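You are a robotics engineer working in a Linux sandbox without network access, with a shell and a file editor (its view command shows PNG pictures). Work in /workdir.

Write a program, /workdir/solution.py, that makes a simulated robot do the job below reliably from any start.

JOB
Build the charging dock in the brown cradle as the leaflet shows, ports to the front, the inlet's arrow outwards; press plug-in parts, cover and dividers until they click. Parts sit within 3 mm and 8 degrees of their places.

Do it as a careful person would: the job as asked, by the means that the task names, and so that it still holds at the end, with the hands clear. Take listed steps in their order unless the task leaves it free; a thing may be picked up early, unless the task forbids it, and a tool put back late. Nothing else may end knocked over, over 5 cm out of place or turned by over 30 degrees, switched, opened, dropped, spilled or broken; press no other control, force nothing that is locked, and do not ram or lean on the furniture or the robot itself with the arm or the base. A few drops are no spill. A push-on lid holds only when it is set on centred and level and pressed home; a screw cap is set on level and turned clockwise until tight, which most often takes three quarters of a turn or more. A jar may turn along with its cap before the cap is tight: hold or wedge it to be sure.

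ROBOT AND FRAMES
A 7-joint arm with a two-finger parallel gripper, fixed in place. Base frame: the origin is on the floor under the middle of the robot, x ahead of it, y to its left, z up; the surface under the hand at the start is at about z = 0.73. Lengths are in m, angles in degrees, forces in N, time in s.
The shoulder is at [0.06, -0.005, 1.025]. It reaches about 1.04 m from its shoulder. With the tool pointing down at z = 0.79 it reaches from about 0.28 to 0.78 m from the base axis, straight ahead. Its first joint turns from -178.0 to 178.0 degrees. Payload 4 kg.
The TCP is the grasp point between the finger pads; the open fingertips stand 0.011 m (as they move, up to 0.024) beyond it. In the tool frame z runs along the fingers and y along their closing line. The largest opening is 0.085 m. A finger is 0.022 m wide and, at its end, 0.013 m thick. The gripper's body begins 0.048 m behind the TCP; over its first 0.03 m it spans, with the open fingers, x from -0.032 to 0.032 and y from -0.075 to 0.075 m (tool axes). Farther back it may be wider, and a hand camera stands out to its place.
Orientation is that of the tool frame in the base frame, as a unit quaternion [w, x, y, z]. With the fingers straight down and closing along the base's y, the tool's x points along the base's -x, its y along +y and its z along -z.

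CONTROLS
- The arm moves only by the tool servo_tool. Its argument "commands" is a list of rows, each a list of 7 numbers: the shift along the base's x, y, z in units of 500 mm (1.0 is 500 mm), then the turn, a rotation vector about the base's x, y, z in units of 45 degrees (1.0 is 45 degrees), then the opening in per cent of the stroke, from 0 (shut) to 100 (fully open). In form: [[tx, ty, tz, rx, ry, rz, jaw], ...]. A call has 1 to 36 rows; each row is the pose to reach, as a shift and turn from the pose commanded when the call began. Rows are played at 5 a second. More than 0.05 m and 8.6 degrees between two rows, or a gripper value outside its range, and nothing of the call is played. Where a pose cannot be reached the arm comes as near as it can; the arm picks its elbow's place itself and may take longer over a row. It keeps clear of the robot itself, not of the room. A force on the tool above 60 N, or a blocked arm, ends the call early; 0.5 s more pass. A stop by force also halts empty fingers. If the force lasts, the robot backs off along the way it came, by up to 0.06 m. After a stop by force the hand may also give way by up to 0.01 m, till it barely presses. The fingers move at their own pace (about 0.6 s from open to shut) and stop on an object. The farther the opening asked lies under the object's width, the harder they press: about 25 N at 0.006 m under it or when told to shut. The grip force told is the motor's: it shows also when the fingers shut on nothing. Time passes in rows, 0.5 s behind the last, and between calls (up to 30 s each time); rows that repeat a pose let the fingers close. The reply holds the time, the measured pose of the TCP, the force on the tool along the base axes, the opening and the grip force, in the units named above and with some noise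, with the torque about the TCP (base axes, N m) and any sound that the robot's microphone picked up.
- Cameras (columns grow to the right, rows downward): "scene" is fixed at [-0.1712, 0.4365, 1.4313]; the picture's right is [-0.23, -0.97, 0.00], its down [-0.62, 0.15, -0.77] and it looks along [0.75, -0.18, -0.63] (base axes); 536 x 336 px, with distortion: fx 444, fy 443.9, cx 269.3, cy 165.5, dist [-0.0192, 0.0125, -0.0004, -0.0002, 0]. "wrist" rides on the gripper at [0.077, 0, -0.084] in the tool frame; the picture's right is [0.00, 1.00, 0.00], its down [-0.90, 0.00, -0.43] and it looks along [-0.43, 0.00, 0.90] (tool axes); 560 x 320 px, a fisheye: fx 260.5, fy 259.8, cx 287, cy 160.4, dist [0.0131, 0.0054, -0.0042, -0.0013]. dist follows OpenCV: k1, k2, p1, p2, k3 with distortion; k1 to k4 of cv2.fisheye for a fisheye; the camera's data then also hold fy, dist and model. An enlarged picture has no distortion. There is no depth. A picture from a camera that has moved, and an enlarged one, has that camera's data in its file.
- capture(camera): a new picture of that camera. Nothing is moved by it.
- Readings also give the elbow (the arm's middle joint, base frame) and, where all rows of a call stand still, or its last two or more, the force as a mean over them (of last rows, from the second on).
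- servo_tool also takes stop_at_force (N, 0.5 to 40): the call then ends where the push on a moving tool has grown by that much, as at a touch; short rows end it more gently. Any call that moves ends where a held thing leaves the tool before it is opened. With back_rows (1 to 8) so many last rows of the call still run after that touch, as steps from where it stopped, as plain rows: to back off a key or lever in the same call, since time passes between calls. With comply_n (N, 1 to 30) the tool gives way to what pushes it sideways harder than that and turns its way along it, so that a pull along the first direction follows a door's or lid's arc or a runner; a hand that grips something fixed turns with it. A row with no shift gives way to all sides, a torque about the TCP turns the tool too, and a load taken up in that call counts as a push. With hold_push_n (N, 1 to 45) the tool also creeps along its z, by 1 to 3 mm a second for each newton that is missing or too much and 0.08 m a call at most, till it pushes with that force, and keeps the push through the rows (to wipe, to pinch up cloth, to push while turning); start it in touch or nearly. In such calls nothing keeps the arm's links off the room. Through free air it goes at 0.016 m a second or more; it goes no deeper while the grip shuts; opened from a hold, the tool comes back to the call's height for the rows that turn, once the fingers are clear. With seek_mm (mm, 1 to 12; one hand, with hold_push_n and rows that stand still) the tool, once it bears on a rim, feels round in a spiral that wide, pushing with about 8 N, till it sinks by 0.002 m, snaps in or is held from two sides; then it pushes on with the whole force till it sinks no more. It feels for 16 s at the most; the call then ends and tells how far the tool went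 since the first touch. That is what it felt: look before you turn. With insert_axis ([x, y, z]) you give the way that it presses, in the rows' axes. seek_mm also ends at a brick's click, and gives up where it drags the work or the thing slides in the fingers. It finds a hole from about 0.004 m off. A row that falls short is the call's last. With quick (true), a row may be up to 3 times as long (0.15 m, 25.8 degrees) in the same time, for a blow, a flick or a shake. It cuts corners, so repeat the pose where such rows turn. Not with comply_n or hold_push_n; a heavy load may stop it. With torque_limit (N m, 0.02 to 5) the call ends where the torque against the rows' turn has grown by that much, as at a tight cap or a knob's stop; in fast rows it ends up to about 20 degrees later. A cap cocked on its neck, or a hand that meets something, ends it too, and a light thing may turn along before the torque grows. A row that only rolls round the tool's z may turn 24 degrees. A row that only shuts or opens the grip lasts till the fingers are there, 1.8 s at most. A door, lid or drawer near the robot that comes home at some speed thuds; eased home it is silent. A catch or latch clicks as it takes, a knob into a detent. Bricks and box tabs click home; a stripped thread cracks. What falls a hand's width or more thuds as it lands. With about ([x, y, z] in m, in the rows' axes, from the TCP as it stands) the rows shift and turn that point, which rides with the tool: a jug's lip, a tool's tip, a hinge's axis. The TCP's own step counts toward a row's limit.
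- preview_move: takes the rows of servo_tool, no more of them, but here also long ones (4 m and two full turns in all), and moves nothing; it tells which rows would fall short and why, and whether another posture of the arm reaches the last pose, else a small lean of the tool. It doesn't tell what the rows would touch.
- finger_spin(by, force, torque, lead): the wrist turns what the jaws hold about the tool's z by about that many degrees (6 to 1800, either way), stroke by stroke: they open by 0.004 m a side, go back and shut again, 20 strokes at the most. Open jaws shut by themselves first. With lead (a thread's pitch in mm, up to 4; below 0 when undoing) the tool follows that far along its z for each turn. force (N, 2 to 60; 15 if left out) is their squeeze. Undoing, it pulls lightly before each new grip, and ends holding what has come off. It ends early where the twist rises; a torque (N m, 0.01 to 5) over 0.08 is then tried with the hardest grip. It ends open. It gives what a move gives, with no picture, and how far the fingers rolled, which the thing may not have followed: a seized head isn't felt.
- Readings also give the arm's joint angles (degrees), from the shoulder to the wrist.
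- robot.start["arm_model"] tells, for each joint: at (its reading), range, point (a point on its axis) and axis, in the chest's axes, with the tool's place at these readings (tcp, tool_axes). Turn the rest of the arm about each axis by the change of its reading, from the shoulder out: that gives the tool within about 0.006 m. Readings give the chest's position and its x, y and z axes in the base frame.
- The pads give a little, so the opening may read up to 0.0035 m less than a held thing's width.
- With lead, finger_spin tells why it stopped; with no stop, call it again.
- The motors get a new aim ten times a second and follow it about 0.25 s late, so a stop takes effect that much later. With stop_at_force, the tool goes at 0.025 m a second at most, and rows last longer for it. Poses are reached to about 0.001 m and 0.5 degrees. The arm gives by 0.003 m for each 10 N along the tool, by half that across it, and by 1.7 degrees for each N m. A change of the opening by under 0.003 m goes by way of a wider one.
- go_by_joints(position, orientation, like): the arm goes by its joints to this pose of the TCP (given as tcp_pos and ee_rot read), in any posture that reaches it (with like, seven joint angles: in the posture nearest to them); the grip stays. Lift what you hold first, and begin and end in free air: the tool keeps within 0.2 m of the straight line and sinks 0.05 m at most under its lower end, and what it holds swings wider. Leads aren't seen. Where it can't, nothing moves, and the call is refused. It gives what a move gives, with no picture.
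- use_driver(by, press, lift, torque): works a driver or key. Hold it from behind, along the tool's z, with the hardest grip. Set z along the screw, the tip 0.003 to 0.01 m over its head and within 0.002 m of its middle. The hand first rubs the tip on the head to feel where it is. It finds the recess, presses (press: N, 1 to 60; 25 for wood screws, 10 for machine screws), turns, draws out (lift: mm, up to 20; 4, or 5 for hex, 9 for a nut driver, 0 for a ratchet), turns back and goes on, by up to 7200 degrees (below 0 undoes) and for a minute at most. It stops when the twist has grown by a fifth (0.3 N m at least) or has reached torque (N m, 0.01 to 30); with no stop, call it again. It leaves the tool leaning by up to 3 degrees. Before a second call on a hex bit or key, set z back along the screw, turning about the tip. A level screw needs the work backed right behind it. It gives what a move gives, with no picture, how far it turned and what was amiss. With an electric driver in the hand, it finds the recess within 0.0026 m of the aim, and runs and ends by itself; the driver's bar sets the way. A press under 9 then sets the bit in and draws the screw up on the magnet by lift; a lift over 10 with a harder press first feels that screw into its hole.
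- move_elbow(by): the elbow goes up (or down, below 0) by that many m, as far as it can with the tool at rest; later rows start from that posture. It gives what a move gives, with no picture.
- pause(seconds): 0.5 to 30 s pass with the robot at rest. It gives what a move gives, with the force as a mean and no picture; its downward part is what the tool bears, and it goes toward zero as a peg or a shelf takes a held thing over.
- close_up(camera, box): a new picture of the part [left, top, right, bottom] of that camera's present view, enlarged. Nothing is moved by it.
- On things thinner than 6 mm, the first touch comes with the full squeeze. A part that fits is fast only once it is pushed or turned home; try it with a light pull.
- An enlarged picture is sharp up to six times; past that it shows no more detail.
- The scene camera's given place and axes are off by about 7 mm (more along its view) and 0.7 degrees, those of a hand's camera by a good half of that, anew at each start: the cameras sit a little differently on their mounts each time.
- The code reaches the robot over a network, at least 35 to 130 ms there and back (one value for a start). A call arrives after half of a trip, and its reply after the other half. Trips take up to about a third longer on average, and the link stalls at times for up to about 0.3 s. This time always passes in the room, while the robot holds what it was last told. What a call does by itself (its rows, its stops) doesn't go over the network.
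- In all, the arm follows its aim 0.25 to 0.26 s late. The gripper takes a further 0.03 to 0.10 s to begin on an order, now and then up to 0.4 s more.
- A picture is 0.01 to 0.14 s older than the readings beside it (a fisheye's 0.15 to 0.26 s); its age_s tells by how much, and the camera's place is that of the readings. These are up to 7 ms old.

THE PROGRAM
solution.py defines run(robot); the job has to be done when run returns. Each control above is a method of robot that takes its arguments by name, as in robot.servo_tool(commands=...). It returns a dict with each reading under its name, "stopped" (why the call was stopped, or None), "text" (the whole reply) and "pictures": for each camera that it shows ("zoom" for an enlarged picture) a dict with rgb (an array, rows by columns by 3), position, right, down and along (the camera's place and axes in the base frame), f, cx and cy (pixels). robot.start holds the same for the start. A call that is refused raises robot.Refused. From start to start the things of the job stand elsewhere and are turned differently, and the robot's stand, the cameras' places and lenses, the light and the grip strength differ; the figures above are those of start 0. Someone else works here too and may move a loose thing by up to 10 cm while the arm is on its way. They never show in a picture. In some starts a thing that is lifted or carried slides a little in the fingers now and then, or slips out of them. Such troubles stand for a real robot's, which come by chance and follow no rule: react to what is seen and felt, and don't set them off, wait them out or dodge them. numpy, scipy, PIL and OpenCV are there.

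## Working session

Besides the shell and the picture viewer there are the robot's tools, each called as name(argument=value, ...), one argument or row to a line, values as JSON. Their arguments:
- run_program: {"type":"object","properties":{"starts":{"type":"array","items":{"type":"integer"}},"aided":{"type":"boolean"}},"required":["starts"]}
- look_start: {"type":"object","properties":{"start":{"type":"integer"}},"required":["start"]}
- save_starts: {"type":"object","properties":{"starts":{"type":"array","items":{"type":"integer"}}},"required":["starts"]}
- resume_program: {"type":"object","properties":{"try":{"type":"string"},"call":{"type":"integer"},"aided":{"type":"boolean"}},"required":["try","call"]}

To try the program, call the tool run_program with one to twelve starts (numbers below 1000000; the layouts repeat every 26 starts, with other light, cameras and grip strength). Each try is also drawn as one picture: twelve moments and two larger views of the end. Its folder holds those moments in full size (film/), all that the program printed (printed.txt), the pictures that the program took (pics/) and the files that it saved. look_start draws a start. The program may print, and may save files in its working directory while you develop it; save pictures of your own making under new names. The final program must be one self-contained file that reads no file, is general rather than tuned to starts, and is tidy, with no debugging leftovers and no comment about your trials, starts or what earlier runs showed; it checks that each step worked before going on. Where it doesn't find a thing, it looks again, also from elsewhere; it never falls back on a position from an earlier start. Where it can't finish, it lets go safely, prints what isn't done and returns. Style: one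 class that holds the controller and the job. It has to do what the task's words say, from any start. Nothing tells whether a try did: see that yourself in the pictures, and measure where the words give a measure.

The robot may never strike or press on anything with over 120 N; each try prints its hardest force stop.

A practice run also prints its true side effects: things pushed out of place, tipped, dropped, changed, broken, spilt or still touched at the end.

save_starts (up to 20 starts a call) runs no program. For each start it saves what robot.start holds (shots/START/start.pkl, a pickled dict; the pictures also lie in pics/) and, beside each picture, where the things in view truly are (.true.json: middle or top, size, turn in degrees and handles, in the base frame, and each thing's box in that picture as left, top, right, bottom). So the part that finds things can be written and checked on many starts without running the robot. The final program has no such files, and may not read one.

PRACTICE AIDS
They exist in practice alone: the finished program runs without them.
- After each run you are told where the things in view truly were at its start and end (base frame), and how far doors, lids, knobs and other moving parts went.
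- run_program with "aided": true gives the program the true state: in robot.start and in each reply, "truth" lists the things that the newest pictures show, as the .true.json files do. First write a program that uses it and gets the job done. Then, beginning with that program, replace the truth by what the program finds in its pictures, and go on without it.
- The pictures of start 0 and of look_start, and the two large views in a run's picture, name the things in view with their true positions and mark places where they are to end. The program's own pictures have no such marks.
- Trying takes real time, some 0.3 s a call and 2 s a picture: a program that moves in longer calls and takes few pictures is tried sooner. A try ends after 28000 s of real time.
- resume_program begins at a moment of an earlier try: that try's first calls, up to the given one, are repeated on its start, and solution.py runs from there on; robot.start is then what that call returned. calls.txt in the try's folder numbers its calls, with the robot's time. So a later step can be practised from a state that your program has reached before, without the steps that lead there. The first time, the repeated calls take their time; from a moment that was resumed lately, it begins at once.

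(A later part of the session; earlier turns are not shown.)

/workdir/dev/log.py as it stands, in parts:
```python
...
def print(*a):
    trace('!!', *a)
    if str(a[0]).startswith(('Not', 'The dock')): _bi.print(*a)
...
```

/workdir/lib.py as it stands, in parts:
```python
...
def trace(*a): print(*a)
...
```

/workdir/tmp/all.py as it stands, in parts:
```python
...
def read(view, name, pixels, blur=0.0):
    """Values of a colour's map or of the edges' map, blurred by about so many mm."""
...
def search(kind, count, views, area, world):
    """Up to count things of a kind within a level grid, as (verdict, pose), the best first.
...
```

```bash
cd /workdir; cat src/70_handle.py
```

```text
    # ------------------------------------------------------------ handling

    def confirm(self, thing, views):
        """Looks at a thing from over it, sharpens its pose and returns whether it is still there."""
        shape, screens = thing.shape, self.obstacles(thing)[1:]
        self.settle()
        view = self.snap(apply(thing.pose, shape.middle), 60 + shape.size.max())
        score, T = best_fit(shape, [thing.pose], [view], screens, (1, 1, 0.5, 1, 1, 3))
        trace('hover', thing.kind, 'verdict %.2f' % score, 'change', differ(thing.pose, T, at=shape.middle), 'view', view.number)
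        faint = score < 0.45 and support(shape, T, [view], screens) < 0.65
        if faint or np.linalg.norm(apply(T, shape.middle) - apply(thing.pose, shape.middle)) > 2:
            return False
        T = fit(shape, thing.pose, views + [view], screens, (1.2, 0.7))
        if angle_between(T, levelled(shape, T)) < 2.5:
            T = fit(shape, levelled(shape, T), views + [view], screens, (0.7,), (levelled(shape, T), np.eye(3), (2, 2, 2, 0.1, 0.1, 3)))
        thing.pose = T
        return True

    def let_go(self, opening):
        """Opens the fingers and draws them away."""
        self.set_opening(opening)
        self.held = None
        self.move(drawn_back(self.aim), 40)
        self.rise(18)

    def pick(self, thing, move, views):
        """Grips a thing as planned and lifts it."""
        opening = move.width + 2 * move.margins[0]
        self.set_opening(opening)
        self.travel(hovering(thing.pose @ move.grip), [thing.pose @ move.grip])
        if not self.confirm(thing, views):
            thing.searches = 1
            raise Trouble(f'the {thing.kind} has moved')
        goal, grazing = thing.pose @ move.grip, lies_flat(thing.kind, thing.pose)
        self.move(drawn_back(goal), 50)
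        self.feel(shifted(goal, (0, 0, grazing)), 5, 20)
        if length(self.tool[:3, 3] - goal[:3, 3]) > 2 + grazing:
            self.let_go(opening)
            thing.last = thing.pose
            self.search_near(thing)
            raise Trouble(f'the fingers met something at the {thing.kind}')
        if grazing:
            if not self.feel(shifted(goal, (0, 0, -6)), 2.5, 8):
                goal[2, 3] = self.tool[2, 3] + 0.4 - goal[2, 2] * (tip_of(move.width) - tip_of(opening))
            self.move(goal, 20)
        self.set_opening(0)
        self.settle()
        trace('gripped', thing.kind, 'width %.1f for %.1f' % (self.width, move.width), 'off', differ(goal, self.tool))
        least = thing.shape.size.min() if move.rough else move.width
        most = max(move.width, thing.shape.size[1] * (thing.kind == 'case'))
        if not least - min(3, least / 2) < self.width < most + 1.5:
            self.let_go(opening)
            raise Trouble(f'the fingers did not close well on the {thing.kind}')
        thing.in_hand = shifted(inverse(move.grip), (inverse(self.tool) @ goal)[:3, 3] * (1, 0, 1))
        self.held, thing.width, thing.tray_tried = thing, self.width, False
        if not self.rise(18, 25, stop_at_force=12) and self.holds():
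            self.let_go(opening)
            raise Trouble(f'the {thing.kind} is stuck')
        self.rise(27)
        self.check_hold(thing)

    def holds(self):
        """Whether the held thing is still between the fingers; notes where it is, or where it fell."""
        thing = self.held
        thing.pose = self.tool @ thing.in_hand
        if self.width > 0.5 * min(thing.width, thing.shape.size.min()):
            return True
        print(f'The {thing.kind} has slipped out.')
        thing.last = shifted(thing.pose, (0, 0, self.bench[2, 3] + 30 - apply(thing.pose, thing.shape.middle)[2]))
        self.held, thing.pose, thing.searches = None, None, 3
        return False

    def check_hold(self, thing):
        if not self.held or not self.holds():
            raise Trouble(f'the {thing.kind} is no longer in the hand')

    def refit(self, host, view):
        """Brings the pose of a thing that takes a part up to date."""
        screens = np.vstack([self.obstacles(host)[1:], placed(self.held.shape.boxes, view.tool @ self.held.in_hand)])
        play = 4 if host.kind == 'tray' else 1.5
        T = fit(host.shape, host.pose, [view], screens, (play, play / 2, 0.7, 0.7), (host.pose, np.eye(3), (play / 2, play / 2, 0.02, 0.01, 0.01, 0.4)))
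        trace('refit', host.kind, differ(host.pose, T), '%.2f' % support(host.shape, T, [view], screens))
        in_view = len(outline(host.shape, T, view, screens).index) > 12
        if host.kind == 'tray' and in_view and support(host.shape, T, [view], screens) < 0.3:
            self.find_tray(self.survey())
            raise Trouble('the tray was not where it had been')
        host.pose = T
        view.items = [(host.kind, T), (self.held.kind, self.held.pose)]  #dev
        trace('slide', true_slide(self.held.kind, self.held.pose, view.tool), 'view', view.number)

    def insert(self, goal, seat, clicks):
        """Lowers the held thing into its seat, feeling for the way in; returns whether it is home, with one click more if due."""
        bottom = 1.0 if seat.clicks else -9

        def height():
            return self.tool[2, 3] - goal[2, 3]

        def home():
            return self.clicks > clicks if seat.clicks else height() < seat.depth / 2

        def press(force):
            if self.feel(shifted(self.aim, (0, 0, -height() - 4 - 0.35 * force)), force, 8):
                self.move(shifted(self.aim, (0, 0, self.tool[2, 3] - self.aim[2, 3])), 20)

        def wriggle(force, reach):
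            self.play(np.zeros(3), np.zeros(3), [0] * 3, hold_push_n=force, seek_mm=reach, insert_axis=[0, 0, -1])

        def short_by(low, high):
            return not home() and low < height() < high and self.held and self.holds()

        if self.feel(shifted(goal, (0, 0, seat.depth + 4)), 4, 25):
            press(4)
        if short_by(-9, seat.depth - 0.5):
            press(10 if seat.clicks else 7)
        if short_by(seat.depth - 1.5, seat.depth + 8):
            wriggle(8, 3)
        for force in (16, 24) if seat.clicks else (7,):
            if short_by(bottom, seat.depth - 0.5):
                press(force)
        if short_by(bottom, seat.depth + 8):
            wriggle(16 if seat.clicks else 8, 4)
        if home() and not seat.clicks and height() > 1.5:
            press(6)
        return home()

    def stand(self, goal, seat):
        """Tries the held thing in a slot of the tray, lightly since the tray slides; returns whether it has gone in."""
        along = unit(np.cross(goal[:3, 1], (0, 0, 1)))
        offsets = sorted(itertools.product(np.arange(-6, 7) * 0.7, (0, -0.8, 0.8)), key=lambda o: abs(o[0]) + 3 * abs(o[1]))
        heights = {}

        def lower(offset):
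            over = shifted(goal, offset[0] * along + offset[1] * np.cross(along, (0, 0, 1)))
            if heights:
                self.rise(seat.depth + 2.5, 30)
                self.move(shifted(over, (0, 0, self.aim[2, 3] - over[2, 3])), 30)
            elif not self.feel(shifted(over, (0, 0, seat.depth + 4)), 3, 25):
                return self.tool[2, 3] - goal[2, 3]
            self.feel(shifted(over, (0, 0, -10)), 3, 10)
            return self.tool[2, 3] - goal[2, 3]

        for offset in offsets[:23]:
            heights[offset] = lower(offset)
            best = min(heights, key=heights.get)
            if not self.holds():
                break
            if heights[best] < max(seat.depth - 1.5, max(heights.values()) - 0.6 * seat.depth):
                return best is offset or lower(best) < heights[best] + 1.5
        return False

    def put(self, thing, move):
        """Sets the held thing down at its planned place, presses it home if it clicks there, and lets go."""
        place, seat, clicks = move.place, move.place.seat, self.clicks
        thing.tray_tried = bool(seat) and seat.host == 'tray'
        for attempt in range(3):
            goal = place.pose @ inverse(thing.in_hand)
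            above = shifted(goal, (0, 0, 28 + (seat.depth if seat else 6)))
            if attempt:
                self.rise(above[2, 3] - self.aim[2, 3], 25)
            else:
                self.travel(above, [goal])
            self.settle()
            self.check_hold(thing)
            if not seat:
                self.goal = goal  #dev
                if self.feel(shifted(goal, (0, 0, 8)), 3, 25):
                    self.feel(shifted(goal, (0, 0, -10)), 3, 10)
                if self.tool[2, 3] - goal[2, 3] > 13 and len(self.unseen) < 2 and self.holds():
                    self.unseen = np.vstack([self.unseen, placed(box(thing.shape.middle, thing.shape.size + 60), place.pose)])
                    self.rise(55, 40)
                    raise Trouble(f'something lies where the {thing.kind} was to be put')
                break
            self.refit(place.host, self.snap(apply(thing.pose, thing.shape.middle) - (0, 0, 15), 130))
            place.pose = place.host.pose @ place.local
            goal = place.pose @ inverse(thing.in_hand)
            self.goal = goal  #dev
            self.move(shifted(goal, (0, 0, self.aim[2, 3] - goal[2, 3])), 40)
            if self.stand(goal, seat) if seat.host == 'tray' else self.insert(goal, seat, clicks):
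                break
        else:
            self.rise(40, 25)
            raise Trouble(f'the {thing.kind} would not go into the {seat.host}')
        self.goal = None  #dev
        trace('put', thing.kind, differ(place.pose, self.tool @ thing.in_hand))
        self.let_go(max(thing.width, move.width) + 2 * move.margins[1])
        thing.pose, thing.laid = place.pose, not seat

    def is_seated(self, thing):
        """Looks from over a thing, and in doubt from the sides, whether it sits where it should."""
        shape, screens, size = thing.shape, self.obstacles(thing)[1:], 60 + thing.shape.size.max()
        middle = apply(thing.pose, shape.middle)
        self.settle()
        views = [self.snap(middle, size)]
        while True:
            score, T = best_fit(shape, [thing.pose], views, screens, (1, 1, 0.05, 0.1, 0.1, 1.5))
            trace('after', thing.kind, differ(thing.pose, T), '%.2f %.2f lead %.2f' % (support(shape, T, views, screens), score, lead(thing.kind, T, views, screens)), 'view', views[-1].number)
            views[-1].items = [(thing.kind, T)]  #dev
            near = np.linalg.norm(T[:3, 3] - thing.pose[:3, 3]) < 2.5 and angle_between(T, thing.pose) < 5
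            right_way = lead(thing.kind, T, views, screens) > (0.08 if thing.kind == 'inlet' else -0.05)
            if near and score > 0.35 and support(shape, T, views, screens) > 0.5 and (right_way or thing.kind in EITHER_WAY):
                thing.pose = T if thing.kind in LARGE else thing.pose
                return True
            if len(views) == 3:
                return False
            views.append(self.look(apply(thing.pose, shape.hull), size, 200, 20, views, [thing]))

    def press_on(self, thing):
        """Presses on the top of a seated thing with the shut fingers, if they can get there; a plate bears no lean across it."""
        if thing.kind in PLATES:
            axes = [turn(0, lean) @ pointing(heading, 0) for heading in (0, 180) for lean in range(-30, 31, 6)]
        else:
            axes = [pointing(heading, lean) for heading in range(0, 360, 30) for lean in (0, 15, 30)]
        axes = getattr(self, 'force_axes', axes)  #dev
        tools = np.array([thing.pose @ pose((0, 0, thing.shape.size[2] + 1), R) @ flat(0, 0, -tip_of(0)) for R in axes])
        room = room_for(tools, np.zeros(len(tools)), 0, self.obstacles(thing))
        costs = np.maximum(strain_of(self.arm, tools), strain_of(self.arm, flat(0, 0, 40) @ tools))
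        costs += np.where(room > 0.3, 3 / np.maximum(room, 0.3), np.inf) + [(180 - tilt_of(T)) / 10 for T in tools]
        trace('press on', thing.kind, '%.1f' % costs.min(), axes[costs.argmin()][:, 2])
        if np.isfinite(costs.min()):
            goal = tools[costs.argmin()]
            self.set_opening(0)
            self.travel(shifted(goal, (0, 0, 40)), [goal])
            self.feel(shifted(goal, (0, 0, 8)), 4, 25)
            self.feel(shifted(goal, (0, 0, -10)), 16 if thing.kind in BLADED else 8, 8)
            self.move(shifted(goal, (0, 0, 40)), 40)

    def clicks_missing(self):
        return sum(thing.seat.clicks for thing in self.things if thing.seat) - self.clicks

    def secure(self, last):
        """Presses on the seated parts, from the last one outwards, till all have clicked."""
        inside = self.one('cover').seat and 'board'
        parts = [thing for thing in self.things if thing.seat and thing.seat.clicks and thing.seat.host != inside]
        for thing in sorted(parts, key=lambda part: length(part.pose[:3, 3] - last.pose[:3, 3])):
            if self.clicks_missing() > 0:
                self.persist(self.press_on, thing, tries=1)
        if self.opening == 0:
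            self.set_opening(STROKE / 2)

    def shift(self, thing, move, views):
        """Carries out a move; after a trouble with it, the same grip is shunned."""
        trace('plan', thing.kind, '>', move.place.seat and move.place.seat.host, 'rough' * move.rough, 'cost %.1f' % move.cost, 'w %.1f' % move.width, 'margins', np.array(move.margins),
              'tilts %.0f %.0f' % tuple(180 - tilt_of(T @ move.grip) for T in (thing.pose, move.place.pose)))
        thing.failed.append(move.grip)
        thing.laid = False
        self.pick(thing, move, views)
        self.put(thing, move)
        thing.failed.pop()

    def put_aside(self):
        """Sets down whatever is still in the hand."""
        self.settle()
        if self.held and self.holds():
            thing = self.held
            grip = [(inverse(thing.in_hand), thing.width, 0)]
            move = self.plan(thing, [], grip_set(grip)) or self.plan(thing, [], grip_set(grip, rough=True))
            if move is None:
                raise Trouble(f'there is no place to put the {thing.kind} down')
            self.put(thing, move)

    # ------------------------------------------------------------ the job

    def next_move(self, thing, goals):
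        """A move towards the goals, or else one that brings the thing out to where it can be gripped well."""
        if lies_flat(thing.kind, thing.pose):
            thing.pose = bedded(thing.shape, thing.pose, self.obstacles(thing))
        options = [thing.pose]
        if thing.kind == 'wall' and thing.pose[2, 2] < 0.7:
            options.append(flipped(thing.shape, thing.pose, 0))
        moves = []
        for T in options:
            thing.pose = T
            moves.append(self.plan(thing, goals, grips_of(thing.kind)))
        move, thing.pose = min(zip(moves, options), key=lambda found: found[0].cost if found[0] else np.inf)
        if thing.kind in LARGE and move is None and tilt_of(thing.pose) > 8:
            move = self.plan(thing, [], grabs_across(thing.shape))
        if thing.kind not in LARGE and (move is None or move.risk > 2.6 * REGRIP) and not thing.laid:
            move = self.plan(thing, [], grabs_of(thing.shape, thing.pose)) or move
        return move

    def rake(self, thing, start, end):
        """Pushes a thing over the table with the shut fingers."""
        trace('rake', thing.kind, start[:3, 3].round(), end[:3, 3].round(), start[:3, 2])
        self.set_opening(0)
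        self.travel(shifted(end, (0, 0, 2 * RAKE_LIFT)), [start, end])
        if self.feel(shifted(start, (0, 0, RAKE_LIFT)), 4, 25) and self.feel(start, 4, 25):
            self.feel(end, 8, 25)
            thing.pose = shifted(thing.pose, (self.tool[:3, 3] - start[:3, 3]) * (1, 1, 0))
            self.move(shifted(self.aim, 6 * unit(start[:3, 3] - end[:3, 3])), 25)
        self.rise(RAKE_LIFT)
        self.move(shifted(end, (0, 0, 2 * RAKE_LIFT)))
        self.set_opening(STROKE / 2)
        thing.laid, thing.rakes = False, thing.rakes + 1

    def prise(self, thing):
        """Topples a wedged part by pinching it against the tray's edge, since a pull would lift the tray along."""
        tray = self.one('tray')
        x, y, _ = apply(inverse(tray.pose) @ thing.pose, thing.shape.hull).T
        side, edge = np.sign(y.mean()), tray.shape.size[1] / 2
        width, R = edge - (side * y).min(), turn(0, -9 * side) @ pointing(0, 0)
        tcp = (x.mean(), side * (edge - width / 2), tray.shape.size[2] - 1.5) - tip_of(width + 6) * R[:, 2]
        goal = min((tray.pose @ pose(tcp, R @ turn(2, roll)) for roll in (0, 180)), key=lambda T: strain_of(self.arm, T)[0])
        for other in self.loose():
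            if other is not thing and other.pose is not None:
                if gap(placed(hand_round(round(width), 6), goal), placed(other.shape.boxes, other.pose)) < 0:
                    self.bring(other)
        trace('prise', thing.kind, 'width %.1f' % width)
        self.set_opening(width + 12)
        self.travel(shifted(goal, (0, 0, 60)), [goal])
        self.move(shifted(goal, (0, 0, 25)))
        if self.feel(goal, 5, 20):
            for squeeze in (1.5, 5.5, 8.5, 12):
                self.set_opening(width - squeeze)
                self.settle()
                trace('squeezed', squeeze, 'w %.1f' % self.width)
                if self.width < width - 4.5:
                    break
        self.set_opening(width + 10)
        self.rise(40)
        thing.pose, thing.last = None, thing.pose

    def make_room(self, thing):
        """Puts aside a close neighbour of a thing that cannot be gripped, or else rakes the thing out."""
        boxes = placed(thing.shape.boxes, thing.pose)
        others = [(gap(boxes, placed(t.shape.boxes, t.pose), 80), t) for t in self.loose() if t is not thing and t.pose is not None]
        stroke = self.plan_raking(thing)
        for distance, other in sorted(others, key=lambda found: found[0])[:3]:
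            if distance < (25 if stroke and thing.kind not in LARGE else 80):
                views = self.locate(other)
                move = self.next_move(other, [])
                if move:
                    return self.shift(other, move, views)
        if not stroke:
            raise Trouble(f'there is no way to grip the {thing.kind}')
        return self.rake(thing, *stroke)

    def bring(self, thing, step=None):
        """Brings a thing to a step's seat, regripping it on the way if need be; without a step, puts it aside."""
        for _ in range(6):
            views = self.locate(thing)
            goals = self.places_for([step], thing.kind, thing.kind in EITHER_WAY) if step else []
            if any(np.abs(apply(thing.pose, thing.shape.hull) - apply(g.pose, thing.shape.hull)).max() < 1.5 for g in goals):
                return
            if self.is_wedged(thing):
                self.prise(thing)
                continue
            move = self.next_move(thing, goals)
            if move is None:
                self.make_room(thing)
                continue
            self.shift(thing, move, views)
            if step is None or move.place.seat is step:
                return
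        raise Trouble(f'the {thing.kind} could not be brought to its place')

    def fit_part(self, step):
        """Does one step of the leaflet."""
        self.put_aside()
        for thing in self.loose():
            if thing.searches:
                thing.searches -= 1
                self.locate(thing)
        shape = SHAPES[step.kind]
        room = placed(box(shape.middle + (0, 0, 20), shape.size + (10, 10, 40)), self.one(step.host).pose @ step.pose)
        for thing in self.loose():
            if thing.kind != step.kind and thing.pose is not None and gap(placed(thing.shape.boxes, thing.pose), room) < 0:
                self.bring(thing)

        def trouble_with(thing):
            if thing.pose is None:
                return np.inf
            boxes = placed(thing.shape.boxes, thing.pose)
            return len(thing.failed) + tilt_of(thing.pose) / 90 - gap(boxes, self.obstacles(thing, self.one('tray'))[1:]) / 25 - 9 * (gap(boxes, room, 40) < 40)

        thing, missing = min(self.loose(step.kind), key=trouble_with), self.clicks_missing()
        self.bring(thing, step)
        if not self.is_seated(thing):
            raise Trouble(f'the {thing.kind} does not sit in its place')
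        thing.seat, silent = step, step.clicks and self.clicks_missing() >= max(missing, 0)
        self.secure(thing)
        if silent and self.clicks_missing() > max(missing, 0):
            thing.seat = None
            self.bring(thing)
            raise Trouble(f'the {thing.kind} did not click')

    def persist(self, task, *arguments, tries):
        """Does a task, anew after each trouble while patience lasts; returns whether it was done."""
        began = self.reply['t']
        for _ in range(tries):
            try:
                task(*arguments)
                return True
            except (Trouble, self.robot.Refused, ValueError) as trouble:
                print('Trouble:', trouble)
            if self.reply['t'] > began + PATIENCE:
                break
        return False

    def release(self):
        """Lowers the held thing where it is till it bears on something, and lets go."""
        self.feel(shifted(self.aim, (0, 0, self.bench[2, 3] - self.aim[2, 3])), 3, 25)
        self.let_go(self.width + 12)

    def retire(self):
        """Lets go and takes the hand away from the work."""
        if not self.persist(self.put_aside, tries=2) and self.held:
            self.release()
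        self.travel(min((outlook(apply(self.bench, (0, -40, 0)), heading, 15, 340, 0) for heading in range(0, 360, 30)),
                        key=lambda T: strain_of(self.arm, T)[0] + angle_between(T, self.tool) / 90))

    def build(self):
        to_do = list(STEPS)
        if self.persist(self.find_workplace, tries=3):
            while to_do and self.persist(self.fit_part, to_do[0], tries=9):
                to_do.pop(0)
            self.persist(self.retire, tries=2)
        if to_do:
            print('Not fitted: ' + ', '.join(step.kind for step in to_do))
        else:
            print('The dock is built' + (', but a part has not clicked home.' if self.clicks_missing() > 0 else '.'))


def run(robot):
    DockBuilder(robot).build()
```

```bash
cd /workdir; ls runs/037_start541; cat runs/037_start541/trace.txt | tail -45; echo; grep -n -i "heard" runs/037_start541/texts.txt | cut -c1-250 | tail -30; grep -n "divider" src/25_models.py src/40_grips.py | cut -c1-220
```

```text
calls.txt
film
film.png
log.pkl
pics
printed.txt
solution.py
texts.txt
trace.txt
 329 inspect divider 0.93 lead 0.00
 329 plan divider > cover  cost 2.2 w 5.0 margins [6. 6.] tilts 16 15
 339 hover divider verdict 0.75 change (-0.5 0.5 -0.0 | -0.0 0.5 1.1) view 29
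 344 gripped divider width 5.2 for 5.0 off (0.6 0.0 -0.4 | 0.3 -0.1 0.1)
 351 refit cover (0.1 0.1 0.0 | -0.0 -0.0 -0.1) 0.87
 351 slide None view 30
 354   #220 servo stop4 at [-0.1 -0.3 -0.4] F 0 w 5.2 touch snap 
 356 put divider (0.2 -0.4 -0.4 | -0.1 -0.3 -0.1)
 361 after divider (-0.2 -0.3 -0.0 | 0.0 0.0 0.3) 0.80 0.89 lead -0.00 view 31
 361 press on divider 1.8 [ 0.    0.21 -0.98]
 370   #229 servo stop8 at False F 1 w 0.0 touch pop 
 374 press on divider 2.9 [ 0.26  0.   -0.97]
 379   #234 servo stop8 at False F 0 w 0.0 touch 
 383 press on divider 1.8 [ 0.    0.21 -0.98]
 388   #239 servo stop8 at False F 1 w 0.0 touch 
 392 press on divider 1.5 [ 0.    0.1  -0.99]
 397   #244 servo stop8 at False F 1 w 0.0 touch pop 
 402 press on divider 2.0 [ 0.26  0.   -0.97]
 407   #249 servo stop8 at False F 2 w 0.0 touch 
 412 press on divider 1.5 [ 0.    0.1  -0.99]
 416   #254 servo stop8 at False F 2 w 0.0 touch 
 421 press on divider 2.3 [ 0.    0.31 -0.95]
 425   #259 servo stop8 at False F 2 w 0.0 touch snap 
 430 press on divider 2.9 [ 0.26  0.   -0.97]
 434   #264 servo stop8 at False F 1 w 0.0 touch pop 
 439 press on divider 2.3 [ 0.    0.31 -0.95]
 444   #269 servo stop8 at False F 1 w 0.0 touch 
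 449 press on divider 2.3 [ 0.    0.31 -0.95]
 453   #274 servo stop8 at False F 2 w 0.0 touch 
 457 press on divider 2.0 [ 0.26  0.   -0.97]
 462   #279 servo stop8 at False F 1 w 0.0 touch 
 467 press on divider 2.3 [ 0.    0.31 -0.95]
 472   #284 servo stop8 at False F 1 w 0.0 touch 
 476 press on divider 3.6 [ 0.    0.5  -0.87]
 481   #289 servo stop8 at False F 1 w 0.0 touch 
 485 press on divider 2.9 [ 0.26  0.   -0.97]
 490   #294 servo stop8 at False F 0 w 0.0 touch 
 495 press on divider 3.6 [ 0.    0.5  -0.87]
 501   #299 servo stop8 at False F 1 w 0.0 touch 
 505 press on divider 3.6 [ 0.    0.5  -0.87]
 509   #304 servo stop8 at False F 2 w 0.0 touch 
 513 press on divider 2.0 [ 0.26  0.   -0.97]
 519   #309 servo stop8 at False F 1 w 0.0 touch 
 524 press on divider 3.6 [ 0.    0.5  -0.87]
 529   #314 servo stop8 at False F 0 w 0.0 touch snap 

1822:heard: snap
2156:heard: snap
2490:heard: snap
2599:heard: pop
2798:heard: pop
2997:heard: snap
3064:heard: pop
3725:heard: snap
src/25_models.py:28:def divider_shape():
src/25_models.py:108:    divider=divider_shape())
src/25_models.py:112:PLATES = ('wall', 'divider')
src/25_models.py:117:                sink=('fins', 27, 14), wall=('yellow', 14, 35), divider=('teal', 18, 45))
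src/25_models.py:129:         seat('cover', 'case', 0, 0, 11, 6.5, True), *[seat('divider', 'cover', x, 0, 30, 6, True) for x in SLOT_XS]]
src/25_models.py:130:STANDS = [seat('wall', 'tray', -94, 24, 5, 9), *[seat('divider', 'tray', 47 * i, 24, 8, 6) for i in range(4)],
src/25_models.py:133:COUNTS = dict(cover=1, case=1, board=1, blue=3, orange=2, fuse=1, inlet=1, fan=1, sink=2, wall=1, divider=4)
src/25_models.py:134:EITHER_WAY = ('fan', 'wall', 'sink', 'fuse', 'divider')
src/40_grips.py:51:            if patch.sum() * PAD_CELL >= 15 and not (kind == 'divider' and 10 < left + right < 40):
```

```bash
cd /workdir; cat dev/log.py | head -90; cat mkh.py | cut -c1-220
```

```text
import pickle, time, re as _re, traceback as _tb, builtins as _bi
np.set_printoptions(suppress=True, linewidth=200, precision=2)
_LOG, _VIEWS, _T0, _B, _STATES = [], [], time.time(), [], {}
_TRACE = open('trace.txt', 'w')
_NAMES = {'dock case':'case','main board':'board','mains inlet':'inlet','insulating wall':'wall','small fan':'fan','fuse carrier':'fuse','heat sink':'sink','blue port module':'blue','orange port module':'orange','dock cover':'cover','teal divider':'divider'}
def trace(*a):
    _bi.print('%4.0f' % (_B[0].reply['t'] if _B else 0), *a, file=_TRACE, flush=True)
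def print(*a):
    trace('!!', *a)
    if str(a[0]).startswith(('Not', 'The dock')): _bi.print(*a)
def differ(A, B, frame=None, at=(0, 0, 0)):
    R = (A if frame is None else frame)[:3, :3]
    d = R.T @ (apply(B, at) - apply(A, at)); r = R.T @ rotation_vector(B[:3, :3] @ A[:3, :3].T)
    return '(%.1f %.1f %.1f | %.1f %.1f %.1f)' % (*d, *r)
def true_slide(kind, T, tool):
    c = apply(T, SHAPES[kind].middle)
    xs = [x for x in _WRAP.truth or () if _NAMES.get(x['name']) == kind]
    if not xs: return None
    x = min(xs, key=lambda x: np.linalg.norm(np.array(x['centre']) * 1000 - c)); e = tool[:3, :3].T @ (np.array(x['centre']) * 1000 - c)
    if np.linalg.norm(e) > 30: return None
    return '%s tilt %d%s' % (e.round(1), x['tilt'], ' SLID' if np.linalg.norm(e) > 1.8 or abs(x['tilt'] - tilt_of(T)) > 3.5 else '')
_snap = DockBuilder.snap
_make_view = make_view
def make_view(rgb, *a, **k):
    v = _make_view(rgb, *a, **k); v.hand = a[5] if len(a) > 5 else NO_BOXES
    return v
def _flush():
    if _VIEWS: _LOG[-1]['items'] = getattr(_VIEWS.pop(), 'items', None)
def _snap2(self, point, size):
    _flush()
    v = _snap(self, point, size)
    _LOG.append(dict(png=cv2.imencode('.jpg', v.rgb, [cv2.IMWRITE_JPEG_QUALITY, 95, cv2.IMWRITE_JPEG_SAMPLING_FACTOR, cv2.IMWRITE_JPEG_SAMPLING_FACTOR_444])[1], tool=v.tool, mount=self.mount, f=v.f, middle=v.middle, distance=v.distance, hand=v.hand,
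                     width=self.width, point=point, size=size, joints=self.joints, t=self.reply['t'], truth=_WRAP.truth, call=_WRAP.n, state=_state(self),
                     things=[(t.kind, t.pose, bool(t.seat)) for t in self.things], held=self.held and (self.held.kind, self.held.in_hand)))
    v.number = len(_LOG) - 1; _VIEWS.append(v)
    return v
DockBuilder.snap = _snap2
_fit_part = DockBuilder.fit_part
def _fit_part2(self, step):
    n = [step is s for s in STEPS].index(True)
    trace('=== step', n, step.kind, 'call', _WRAP.n, 'real %.0f' % (time.time() - _T0))
    _STATES[_WRAP.n] = _state(self)
    if _LOG: _save()
    return _fit_part(self, step)
DockBuilder.fit_part = _fit_part2
_persist = DockBuilder.persist
def _persist2(self, task, *a, tries):
    def guarded(*a):
        try: return task(*a)
        except (Trouble, self.robot.Refused): raise
        except Exception as e:
            trace('CRASH', _tb.format_exc()); raise Trouble(repr(e))
    return _persist(self, guarded, *a, tries=tries)
DockBuilder.persist = _persist2
def _save(**k):
    _flush()
    pickle.dump(dict(views=_LOG, states=_STATES, **k), open('log.pkl', 'wb'))
class _Wrap:
    """Counts calls and writes those in contact to the trace."""
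    def __init__(s, robot): s.r = robot; s.start = robot.start; s.Refused = robot.Refused; s.n = 0; s.truth = None; s.texts = open('texts.txt', 'w')
    def __getattr__(s, name):
        def call(**k):
            r = getattr(s.r, name)(**k)
            s.n += 1
            s.truth = r.get('truth', s.truth)
            _bi.print('#%d' % s.n, name, {a: (len(b), np.round(np.multiply(b[-1], (500, 500, 500, 45, 45, 45, .85)), 1).tolist()) if a == 'commands' else b for a, b in k.items() if a not in ('box',)}, '\n', r.get('text'), file=s.texts, flush=True)
            goal = getattr(_B[0], 'goal', None) if _B else None
            heard = _re.findall('heard: (.*)', r.get('text', ''))
            if 'tcp_pos' in r and name != 'close_up' and (r.get('stopped') or heard or 'short' in r['text'] or 'seek_mm' in k):
                d = goal is not None and (1000 * np.array(r['tcp_pos']) - goal[:3, 3]).round(1)
                why = (r.get('stopped') or '').split(': ', 1)[-1]
                trace('  #%d' % s.n, name[:5], *['%s%s' % (a[:4], b) for a, b in k.items() if a in ('stop_at_force', 'hold_push_n', 'seek_mm')], 'at', d, 'F %.0f' % np.linalg.norm(r['ft_force']), 'w %.1f' % (1000 * r['width']), 'touch' if 'as much as' in why else why[:70], *heard, 'SHORT' * ('short' in r['text']))
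            return r
        return call
def _state(b):
    return pickle.dumps({k: v for k, v in dict(vars(b), held=b.held and [t is b.held for t in b.things].index(True), things=[dict(vars(t), shape=None, seat=t.seat and 1 + [t.seat is s for s in STEPS].index(True)) for t in b.things]).items() if k not in ('robot', 'reply', 'lens') and not callable(v)})
def _begin(robot):
    global _WRAP
    _WRAP = _Wrap(robot)
    if 'wrist' not in robot.start.get('pictures', {}):
        _WRAP.start = dict(_START, **{k: v for k, v in robot.start.items() if k != 'pictures'}, pictures=robot.capture(camera='wrist')['pictures'])
    b = DockBuilder(_WRAP); _B.append(b)
    if 'STATE' in globals():
        import base64
        d = pickle.loads(base64.b64decode(STATE)); keep = {k: getattr(b, k) for k in ('tool', 'aim', 'joints', 'width')}
        blank = vars(b.things[0]); vars(b).update(d); vars(b).update(keep)
        b.things = [Record(**{**blank, **t, 'shape': SHAPES[t['kind']], 'seat': t['seat'] and STEPS[t['seat'] - 1]}) for t in d['things']]
        b.held = None if d['held'] is None else b.things[d['held']]
import pickle,base64,json
S={}
for s in (200,541,1054):
    d=pickle.load(open(f'runs/036_start{s}/log.pkl','rb'))
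    S[s]=base64.b64encode(d['states'][min(d['states'])]).decode()
    print(s, open(f'runs/036_start{s}/texts.txt').read(300).replace('\n',' | '))
open('dev/h.py','w').write('\nSTATES=%r\n'%S+r'''
def run(robot):
    global STATE
    case=[t for t in robot.start['truth'] if t['name']=='dock case'][0]['centre']
    STATE=STATES[min(((200,(0.151,0.631)),(541,(0.11,0.686)),(1054,(0.394,0.517))),key=lambda c:np.hypot(case[0]-c[1][0],case[1]-c[1][1]))[0]]
    b=_begin(robot)
    for step in (STEPS[0],STEPS[13],STEPS[17],STEPS[16]):
        if not b.persist(b.fit_part, step, tries=4): _bi.print('gave up'); return
    ds=[t for t in b.things if t.kind=='divider' and t.seat]
    def press(t,label,axes=None):
        if axes: b.force_axes=axes
        c=b.clicks; b.persist(b.press_on,t,tries=1); vars(b).pop('force_axes',None); _bi.print(label,b.clicks-c,'missing',b.clicks_missing())
    for lean in (None,18,30):
        for t in ds:
            axes=lean and [turn(0,s*lean)@pointing(h,0) for h in (0,180) for s in SIDES]
            press(t,'rolled on latched %s'%lean,axes)
            press(t,'pitched',[pointing(h,15) for h in (0,180)])
            press(t,'rolled on popped %s'%lean,axes)
    _save()
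''')
```

```bash
cd /workdir; sed -n 2578,2602p runs/037_start541/texts.txt | cut -c1-400; sed -n 2470,2492p runs/037_start541/texts.txt | cut -c1-400; sed -n 20,40p src/25_models.py; sed -n 118,135p src/25_models.py; echo; grep -l "pop" runs/03[0-6]*/trace.txt | while read f; do echo == $f; grep -n -B2 -A12 " pop" $f | cut -c1-150 | head -50; done | head -230
```

```text
moment: [0.01, -0.01, -0.02]
width: 0.0
gripper_force: 21.5
joint angles: [54.3, 64.6, -2.4, 32.3, -4.9, 73.4, 125.8]
elbow: [0.2854, 0.3042, 1.2027]
joints allow a turn about the tool's z of: [310.0, -50.0]
chest position: [0.0001, 0.0, 1.0248]
chest axes: [[1.0, 0.0, 0.0], [0.0, 1.0, 0.0], [0.0, 0.0, 1.0]]
#229 servo_tool {'commands': (13, [0.0, 0.0, -18.0, -0.0, -0.0, -0.0, 0.0]), 'stop_at_force': 8} 
 t: 372.5
tcp_pos: [0.4573, 0.631, 0.8586]
ee_rot: [0.002, -0.003, 0.994, 0.106]
ft_force: [-0.2, 0.1, 0.9]
moment: [0.01, 0.01, 0.02]
width: 0.0
gripper_force: 22.1
joint angles: [54.2, 64.5, -2.6, 33.8, -4.6, 71.6, 126.3]
elbow: [0.2854, 0.3042, 1.2027]
joints allow a turn about the tool's z of: [310.0, -50.0]
chest position: [0.0001, 0.0, 1.0248]
chest axes: [[1.0, 0.0, 0.0], [0.0, 1.0, 0.0], [0.0, 0.0, 1.0]]
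heard: pop
stopped in row 11: the force on the tool changed by as much as was asked; the commanded pose now lies on the row's line, as far along as the tool got
#230 servo_tool {'commands': (6, [0.0, 0.0, 38.8, -0.0, -0.0, -0.0, 0.0])} 
 t: 374.2
width: 0.0052
gripper_force: 25.0
joint angles: [57.6, 57.1, 1.0, 52.7, -10.2, 57.8, 37.4]
elbow: [0.2566, 0.2918, 1.2528]
joints allow a turn about the tool's z of: [230.0, -160.0]
chest position: [0.0001, 0.0, 1.0248]
chest axes: [[1.0, 0.0, 0.0], [0.0, 1.0, 0.0], [0.0, 0.0, 1.0]]
#220 servo_tool {'commands': (11, [0.0, 0.0, -15.8, 0.0, 0.0, 0.0, 0.0]), 'stop_at_force': 4} 
 t: 356.5
tcp_pos: [0.4124, 0.6255, 0.8371]
ee_rot: [-0.09, 0.701, 0.701, 0.094]
ft_force: [-0.3, -0.1, 0.0]
moment: [0.03, 0.03, 0.01]
width: 0.0052
gripper_force: 24.6
joint angles: [57.5, 57.6, 0.8, 53.6, -10.2, 56.3, 37.6]
elbow: [0.2577, 0.2957, 1.2501]
joints allow a turn about the tool's z of: [230.0, -160.0]
chest position: [0.0001, 0.0, 1.0248]
chest axes: [[1.0, 0.0, 0.0], [0.0, 1.0, 0.0], [0.0, 0.0, 1.0]]
heard: snap
stopped in row 10: the force on the tool changed by as much as was asked; the commanded pose now lies on the row's line, as far along as the tool got
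#221 servo_tool {'commands': (1, [0.0, 0.0, 0.0, 0.0, 0.0, 0.0, 17.2])} 
                      coat(colour, 18, 14, 6, 26, count=2), paint(colour, (-3, 0, 3), 7, 18.4, BACK, 2),
                      paint(colour, (-3, 0, 3), -9, 18.4, FRONT, -2),
                      *[paint('gold', (-3, 3), 1.2 * s, 2.5, (0, s, 0), 0.5) for s in SIDES],
                      *[paint(colour, (-3, 3), 1.2 * s, 2.5, (0, s, 0), -0.5) for s in SIDES],
                      paint(colour, (-3, 0, 3), 0, 0, DOWN, -2), paint('rough', (-4, 0, 4), (-1, 1), 26, weight=-1.5),
                      paint('rough', (-3, 3), 7, (16, 20), BACK, -1), skin=colour)


def divider_shape():
    """A plate with round upper corners and a tab below."""
    arc = [(11 + 12 * np.cos(a), 42 + 12 * np.sin(a)) for a in np.radians(np.linspace(0, 90, 5))]
    line, plate = [(23, 6), *arc, *[(-y, z) for y, z in arc[::-1]], (-23, 6)], solid((-2.5, 2.5), (-17, 17), (6, 54))
    for a, b in zip(line, line[1:] + line[:1]):
        out = unit(np.array([0, b[1] - a[1], a[0] - b[0]]))
        plate.edges += [(np.array([2.5 * s, *a]), np.array([2.5 * s, *b]), np.array([s, 0.0, 0]), out, 0.0) for s in SIDES]
        if min(a[1], b[1]) > 30:
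            plate.spots.append(((0, *np.mean([a, b], 0)), out, 'teal', 1.0))
    faces = [part for s in SIDES for part in (paint('teal', 2.5 * s, (-19, 0, 19), (10, 28, 46), (s, 0, 0), 0.5),
                                              paint('teal', 2.5 * s, (-10, 10), 3, (s, 0, 0), 0.5),
                                              paint('teal', 0, (-20, 20), 1, (s, 0, 0), -1))]
    return make_shape(3, plate, solid((-2.5, 2.5), (-23, 23), (6, 47)), block(0, 0, 4.5, 30, 0, 6), *faces, skin='teal')


def seat(kind, host, x, y, z, depth, clicks=False, yaw=0):
    """A place for a part in its host's frame; the part slides in over this depth."""
    return Record(kind=kind, host=host, pose=flat(x, y, z, yaw), depth=depth, clicks=clicks)


STEPS = [seat('case', 'cradle', 0, 0, 8, 8), seat('board', 'case', 5, 0, 7.2, 10.3),
         seat('fan', 'case', 83.2, 0, 4, 13.5), seat('wall', 'case', -65.5, 0, 3.6, 13.9), seat('inlet', 'case', -79.5, 0, 4, 13.5),
         *[seat('sink', 'board', x, 12.5, 1.9, 11.7, True) for x in (-26, 26)], seat('fuse', 'board', -50.8, 12.6, 3.3, 6, True),
         *[seat(colour, 'board', x, -15.5, 3, 6, True) for colour, x in zip(PORT_COLOURS, PORT_XS)],
         seat('cover', 'case', 0, 0, 11, 6.5, True), *[seat('divider', 'cover', x, 0, 30, 6, True) for x in SLOT_XS]]
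STANDS = [seat('wall', 'tray', -94, 24, 5, 9), *[seat('divider', 'tray', 47 * i, 24, 8, 6) for i in range(4)],
          seat('fuse', 'tray', TRAY_SLOTS[0][0], -33, 8, 6), *[seat(kind, 'tray', -94, 24, 8, 6, yaw=90) for kind in BLADED],
          *[seat(colour, 'tray', x, -33, 8, 6) for colour in ('blue', 'orange') for x, _, _ in TRAY_SLOTS]]
COUNTS = dict(cover=1, case=1, board=1, blue=3, orange=2, fuse=1, inlet=1, fan=1, sink=2, wall=1, divider=4)
EITHER_WAY = ('fan', 'wall', 'sink', 'fuse', 'divider')
TELLING_AXES = dict(cover=1, blue=1, orange=1, inlet=2)

== runs/030_start29/trace.txt
278-1639   #863 servo stop4 at [0.2 0.7 0.3] F 1 w 4.7 touch snap 
279-1641 put divider (-0.4 0.5 0.3 | -0.1 0.0 0.2)
280:1641   #864 servo at False F 0 w 16.6  pop 
281-1646 after divider (0.1 -0.2 0.0 | -0.0 -0.0 0.2) 0.79 0.86 lead -0.00 view 145
282-1646 press on divider 0.4 [0 0]
283-1655   #872 servo stop8 at False F 1 w 0.0 touch snap 
284-1661 press on divider 0.4 [0 0]
285-1665   #878 servo stop8 at False F 2 w 0.0 touch 
286-1671 === step 16 divider call 880 real 2842
287-1687 inspect divider 0.84 lead 0.00
288-1687 plan divider > cover  cost 1.6 w 5.0 margins [6. 6.] tilts 1 0
289-1694 hover divider verdict 0.92 change (0.0 -0.5 -0.1 | -0.0 0.2 -0.2) view 148
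290-1700 gripped divider width 5.1 for 5.0 off (0.2 -0.1 -0.1 | -0.1 0.1 0.2)
291-1709 refit cover (-0.0 -0.6 0.0 | -0.0 -0.0 0.1) 0.83
292-1709 slide None view 149
== runs/031_start74/trace.txt
297-1860   #974 servo stop4 at [0.2 0.6 0.4] F 1 w 4.9 touch snap 
298-1863 put divider (-0.3 0.3 0.4 | -0.3 -0.0 0.1)
299:1863   #975 servo at False F 1 w 16.9  pop 
300-1868 after divider (0.2 0.4 -0.0 | -0.0 -0.0 0.3) 0.81 0.87 lead -0.00 view 157
301-1868 press on divider 0.4 [0 0]
302-1876   #983 servo stop8 at False F 1 w 0.1 touch snap 
303-1885 !! The dock is built.
304-1885 end real 3657 cpu 415 MB 302
== runs/035_start84/trace.txt
265-1556   #815 servo stop4 at [-0.   0.1  0.7] F 2 w 4.7 touch snap 
266-1558 put divider (-0.1 0.3 0.7 | 0.2 0.0 0.1)
267:1558   #816 servo at False F 1 w 16.8  pop 
268-1564 after divider (0.3 0.2 -0.0 | -0.0 0.0 0.4) 0.80 0.86 lead -0.00 view 134
269-1564 press on divider 0.4 [0 0]
270-1572   #824 servo stop8 at False F 1 w 0.0 touch snap 
271-1582 !! The dock is built.
272-1582 end real 2466 cpu 320 MB 253
== runs/035_start88/trace.txt
261-1576   #847 servo stop4 at [-0.1 -0.5  0.5] F 1 w 4.8 touch snap 
262-1579 put divider (0.6 -0.3 0.5 | 0.1 -0.4 -0.0)
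263:1579   #848 servo at False F 0 w 16.8  pop 
264-1584 after divider (0.6 -0.3 -0.0 | 0.0 0.0 0.0) 0.88 0.85 lead -0.00 view 143
265-1584 press on divider 0.4 [0 0]
266-1593   #856 servo stop8 at False F 1 w 0.0 touch snap 
267-1599 === step 16 divider call 858 real 2547
268-1612 inspect divider 0.76 lead -0.00
269-1612 plan divider > cover  cost 1.6 w 5.0 margins [6. 6.] tilts 1 0
270-1621 hover divider verdict 0.88 change (-0.2 -0.3 -0.1 | -0.1 0.4 0.3) view 146
271-1626 gripped divider width 4.6 for 5.0 off (-0.5 0.0 0.5 | -0.0 -0.0 0.1)
272-1634 refit cover (0.3 -1.1 0.0 | -0.0 -0.0 -0.2) 0.87
273-1634 slide None view 147
274-1636   #882 servo stop4 at [ 0.8  0.2 -0.6] F 0 w 4.6 touch snap 
275-1639 put divider (0.5 0.6 -0.6 | -0.0 -0.1 -0.1)
276:1639   #883 servo at False F 1 w 16.9  pop 
277-1644 after divider (0.7 -0.0 -0.0 | -0.0 -0.0 0.0) 0.89 0.85 lead -0.00 view 148
278-1644 press on divider 0.4 [0 0]
279-1653   #891 servo stop8 at False F 0 w 0.1 touch snap 
280-1659 === step 17 divider call 893 real 2613
281-1674 inspect divider 0.74 lead 0.00
282-1674 plan divider > cover  cost 1.6 w 5.0 margins [6. 6.] tilts 1 0
283-1682 hover divider verdict 0.90 change (0.1 -0.0 0.0 | 0.0 0.2 0.0) view 151
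284-1688 gripped divider width 5.0 for 5.0 off (-0.2 0.0 -0.5 | 0.0 -0.1 -0.0)
285-1696 refit cover (0.4 0.1 -0.0 | -0.0 -0.0 -0.0) 0.84
286-1696 slide None view 152
287-1699   #919 servo stop4 at [-0.  -0.  -0.5] F 1 w 5.0 touch snap 
288-1702 put divider (-0.1 -0.1 -0.5 | -0.1 0.1 -0.2)
== runs/035_start89/trace.txt
272-1646   #861 servo stop4 at [-0.2  0.1  0.4] F 1 w 4.8 touch snap 
273-1648 put divider (-0.0 -0.1 0.4 | 0.0 -0.2 0.3)
274:1648   #862 servo at False F 1 w 16.8  pop 
275-1653 after divider (0.2 0.1 -0.0 | -0.0 -0.0 0.6) 0.82 0.84 lead -0.00 view 144
276-1653 press on divider 0.4 [0 0]
277-1663   #870 servo stop8 at False F 2 w 0.0 touch snap 
278-1672 !! The dock is built.
279-1672 end real 2544 cpu 337 MB 250
== runs/036_start1374/trace.txt
339-2256   #1135 servo stop4 at [ 0.1 -0.1  0.6] F 0 w 4.7 touch snap 
340-2258 put divider (0.1 0.2 0.6 | 0.3 0.1 -0.1)
341:2258   #1136 servo at False F 1 w 16.4  pop 
342-2263 after divider (-0.0 -0.3 0.0 | -0.0 -0.0 0.1) 0.79 0.87 lead 0.00 view 193
343-2263 press on divider 0.4 [0 0]
344-2272   #1144 servo stop8 at False F 1 w 0.0 touch snap 
345-2281 !! The dock is built.
346-2281 end real 3235 cpu 491 MB 309
== runs/036_start541/trace.txt
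254-1336   #792 servo stop4 at [0.3 0.5 0.2] F 2 w 5.2 touch snap 
255-1338 put divider (0.3 0.2 0.2 | -0.2 -0.0 0.1)
256:1338   #793 servo at False F 1 w 16.7  pop 
257-1342 after divider (0.1 -0.2 -0.0 | 0.0 0.0 0.1) 0.85 0.91 lead 0.00 view 125
258-1342 press on divider 2.9 [ 0 15]
259-1351   #802 servo stop8 at False F 1 w 0.1 touch 
260-1356 press on divider 2.0 [ 0 15]
261:1360   #807 servo stop8 at False F 1 w 0.1 touch pop 
262-1365 press on cover inf [0 0]
263-1365 press on divider 2.0 [ 0 15]
264:1369   #812 servo stop8 at False F 1 w 0.1 touch pop 
265-1373 press on divider 0.5 [0 0]
266-1378   #817 servo stop8 at False F 1 w 0.1 touch 
267-1395 inspect divider 0.82 lead 0.00
268-1395 plan divider > tray  cost 7.0 w 5.0 margins [6. 6.] tilts 15 15
269-1405 hover divider verdict 0.87 change (0.4 -0.2 0.0 | 0.1 -0.1 -0.1) view 128
270-1409   #834 servo at False F 1 w 4.8  snap 
271-1411 gripped divider width 4.8 for 5.0 off (-0.4 0.5 -0.6 | -0.2 0.3 -0.2)
272:1413   #837 servo at False F 1 w 4.8  pop 
273-1419 refit tray (-0.1 -0.0 0.0 | 0.0 0.0 0.0) 0.60
274-1419 slide None view 129
275-1422   #844 servo stop3 at [ 0.1 -0.2 -0.1] F 1 w 4.8 touch 
276-1424 put divider (-0.1 -0.1 -0.0 | 0.2 0.3 0.0)
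277-1427 !! Trouble: the divider did not click
278-1427 === step 17 divider call 847 real 2143
279-1437 inspect divider 0.92 lead -0.00
280-1437 plan divider > cover  cost 2.3 w 5.0 margins [6. 6.] tilts 16 15
281-1446 hover divider verdict 0.72 change (-0.5 0.6 0.0 | -0.1 0.4 1.2) view 132
282-1452 gripped divider width 5.1 for 5.0 off (-0.2 -0.1 0.4 | -0.1 -0.3 0.1)
283-1459 refit cover (0.8 -1.3 0.0 | 0.0 -0.0 0.0) 0.76
284-1459 slide None view 133
--
287-1469 after divider (-0.1 -0.3 -0.0 | 0.0 0.0 0.7) 0.85 0.91 lead 0.00 view 134
288-1469 press on divider 2.8 [ 0 15]
289:1478   #882 servo stop8 at False F 1 w 0.2 touch pop 
290-1482 press on divider 2.0 [ 0 15]
291-1486   #887 servo stop8 at False F 1 w 0.2 touch 
292-1491 press on cover inf [0 0]
293-1491 press on divider 2.0 [ 0 15]
294-1495   #892 servo stop8 at False F 1 w 0.2 touch 
295-1500 press on divider 0.5 [0 0]
296-1504   #897 servo stop8 at False F 1 w 0.2 touch 
297-1515 !! The dock is built, but a part has not clicked home.
298-1515 end real 2227 cpu 199 MB 236
== runs/036_start647/trace.txt
232-1461   #731 servo stop4 at [ 0.5  0.4 -0.2] F 0 w 5.1 touch snap 
233-1464 put divider (-0.1 0.9 -0.2 | 0.3 0.2 -0.2)
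234:1464   #732 servo at False F 1 w 17.0  pop 
235-1469 after divider (0.0 0.3 -0.0 | 0.0 0.0 0.1) 0.80 0.82 lead -0.00 view 135
236-1469 press on divider 0.4 [0 0]
237-1478   #740 servo stop8 at False F 2 w 0.0 touch snap 
238-1484 === step 15 divider call 742 real 2352
239-1496 inspect divider 0.81 lead -0.00
240-1496 plan divider > cover  cost 1.5 w 5.0 margins [6. 6.] tilts 1 0
241-1512 hover divider verdict 0.89 change (0.1 -0.1 -0.1 | 0.0 -0.0 0.2) view 138
242-1518 gripped divider width 4.9 for 5.0 off (-0.0 -0.1 0.4 | 0.1 0.2 -0.1)
243-1526 refit cover (-0.1 0.4 0.0 | 0.0 0.0 -0.3) 0.87
244-1526 slide None view 139
245-1529   #768 servo stop4 at [0.  0.1 1.3] F 0 w 4.9 touch snap 
246-1531 put divider (0.1 -0.2 1.3 | -0.3 -0.2 -0.0)
```

```bash
cd /workdir; cat > t87.py <<'E'
import glob,re
rows=[]
for f in sorted(glob.glob('runs/03[0-7]_*/trace.txt')):
    L=open(f).read().splitlines()
    plan=''
    for i,l in enumerate(L):
        if ' plan ' in l: plan=l
        m=re.match(r'\s*\d+ put (\w+) \((\S+) (\S+) (\S+) \| (\S+) (\S+) (\S+)\)',l)
        if m and 'snap' in L[i-1]:
            pop='pop' in L[i+1] if i+1<len(L) else False
            F=re.search(r'F (\d+) w (\S+)',L[i-1])
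            rows.append((m[1],pop,*map(float,m.groups()[1:]),int(F[1]),float(F[2]),plan.split('tilts')[-1],re.search(r'stop\d+|seek',L[i-1])[0] if re.search(r'stop\d+|seek',L[i-1]) else '',f[5:20]))
import collections
print(collections.Counter((r[0],r[1]) for r in rows))
d=[r for r in rows if r[0]=='divider']
for r in d:
    if r[1]: print(r)
import numpy as np
a=np.array([r[1:10] for r in d],float)
for j,n in enumerate('x y z rx ry rz F w'.split()):
    print(n,'pop',a[a[:,0]==1,j+1].mean().round(2),a[a[:,0]==1,j+1].std().round(2),'no',a[a[:,0]==0,j+1].mean().round(2),a[a[:,0]==0,j+1].std().round(2))
print(collections.Counter((r[10].split()[-1],r[1]) for r in d))
print(collections.Counter((r[11],r[1]) for r in d))
E
python3 t87.py; grep -h " pop" runs/03[0-6]*/trace.txt | wc -l; grep -n -A42 "^#792 " runs/036_start541/texts.txt | grep -v -E "elbow|chest|joint" | cut -c1-200
```

```text
Counter({('divider', False): 146, ('blue', False): 121, ('sink', False): 86, ('orange', False): 79, ('fuse', False): 42, ('cover', False): 40, ('divider', True): 9})
('divider', True, -0.4, 0.5, 0.3, -0.1, 0.0, 0.2, 1, 4.7, ' 1 0', 'stop4', '030_start29/tra')
('divider', True, -0.3, 0.3, 0.4, -0.3, -0.0, 0.1, 1, 4.9, ' 1 0', 'stop4', '031_start74/tra')
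('divider', True, -0.1, 0.3, 0.7, 0.2, 0.0, 0.1, 2, 4.7, ' 1 0', 'stop4', '035_start84/tra')
('divider', True, 0.6, -0.3, 0.5, 0.1, -0.4, -0.0, 1, 4.8, ' 1 0', 'stop4', '035_start88/tra')
('divider', True, 0.5, 0.6, -0.6, -0.0, -0.1, -0.1, 0, 4.6, ' 1 0', 'stop4', '035_start88/tra')
('divider', True, -0.0, -0.1, 0.4, 0.0, -0.2, 0.3, 1, 4.8, ' 2 0', 'stop4', '035_start89/tra')
('divider', True, 0.1, 0.2, 0.6, 0.3, 0.1, -0.1, 0, 4.7, ' 2 0', 'stop4', '036_start1374/t')
('divider', True, 0.3, 0.2, 0.2, -0.2, -0.0, 0.1, 2, 5.2, ' 17 15', 'stop4', '036_start541/tr')
('divider', True, -0.1, 0.9, -0.2, 0.3, 0.2, -0.2, 0, 5.1, ' 0 0', 'stop4', '036_start647/tr')
x pop 0.07 0.32 no 0.01 0.27
y pop 0.29 0.34 no 0.2 0.34
z pop 0.26 0.39 no 0.7 1.05
rx pop 0.03 0.2 no 0.01 0.16
ry pop -0.04 0.16 no 0.01 0.17
rz pop 0.04 0.15 no 0.01 0.19
F pop 0.89 0.74 no 1.02 0.52
w pop 4.83 0.19 no 5.2 3.41
Counter({('0', False): 135, ('15', False): 11, ('0', True): 8, ('15', True): 1})
Counter({('stop4', False): 143, ('stop4', True): 9, ('stop10', False): 2, ('seek', False): 1})
13
8817:#792 servo_tool {'commands': (11, [0.0, 0.0, -15.3, 0.0, 0.0, 0.0, 0.0]), 'stop_at_force': 4} 
8818- t: 1337.9
8819-tcp_pos: [0.4552, 0.6249, 0.8377]
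8820-ee_rot: [-0.091, 0.701, 0.702, 0.091]
8821-ft_force: [0.5, -1.1, 1.0]
8822-moment: [0.06, -0.06, -0.02]
8823-width: 0.0052
8824-gripper_force: 24.0
8830-heard: snap
8831-stopped in row 9: the force on the tool changed by as much as was asked; the commanded pose now lies on the row's line, as far along as the tool got
8832-#793 servo_tool {'commands': (1, [0.0, 0.0, 0.0, 0.0, 0.0, 0.0, 17.2])} 
8833- t: 1338.8
8834-tcp_pos: [0.4543, 0.6252, 0.838]
8835-ee_rot: [-0.091, 0.704, 0.699, 0.092]
8836-ft_force: [0.1, -0.1, -1.0]
8837-mean force: [-0.11, 0.11, 0.11]
8838-moment: [-0.02, 0.01, 0.01]
8839-width: 0.0167
8840-gripper_force: 0.0
8846-heard: pop
8847-#794 servo_tool {'commands': (5, [-0.0, -7.2, 27.0, 0.0, 0.0, 0.0, 17.2])} 
8848- t: 1340.4
8849-tcp_pos: [0.4546, 0.617, 0.8653]
8850-ee_rot: [-0.091, 0.704, 0.699, 0.092]
8851-ft_force: [0.3, -1.4, -0.7]
8852-moment: [0.0, 0.01, 0.01]
8853-width: 0.0167
8854-gripper_force: 0.1
```

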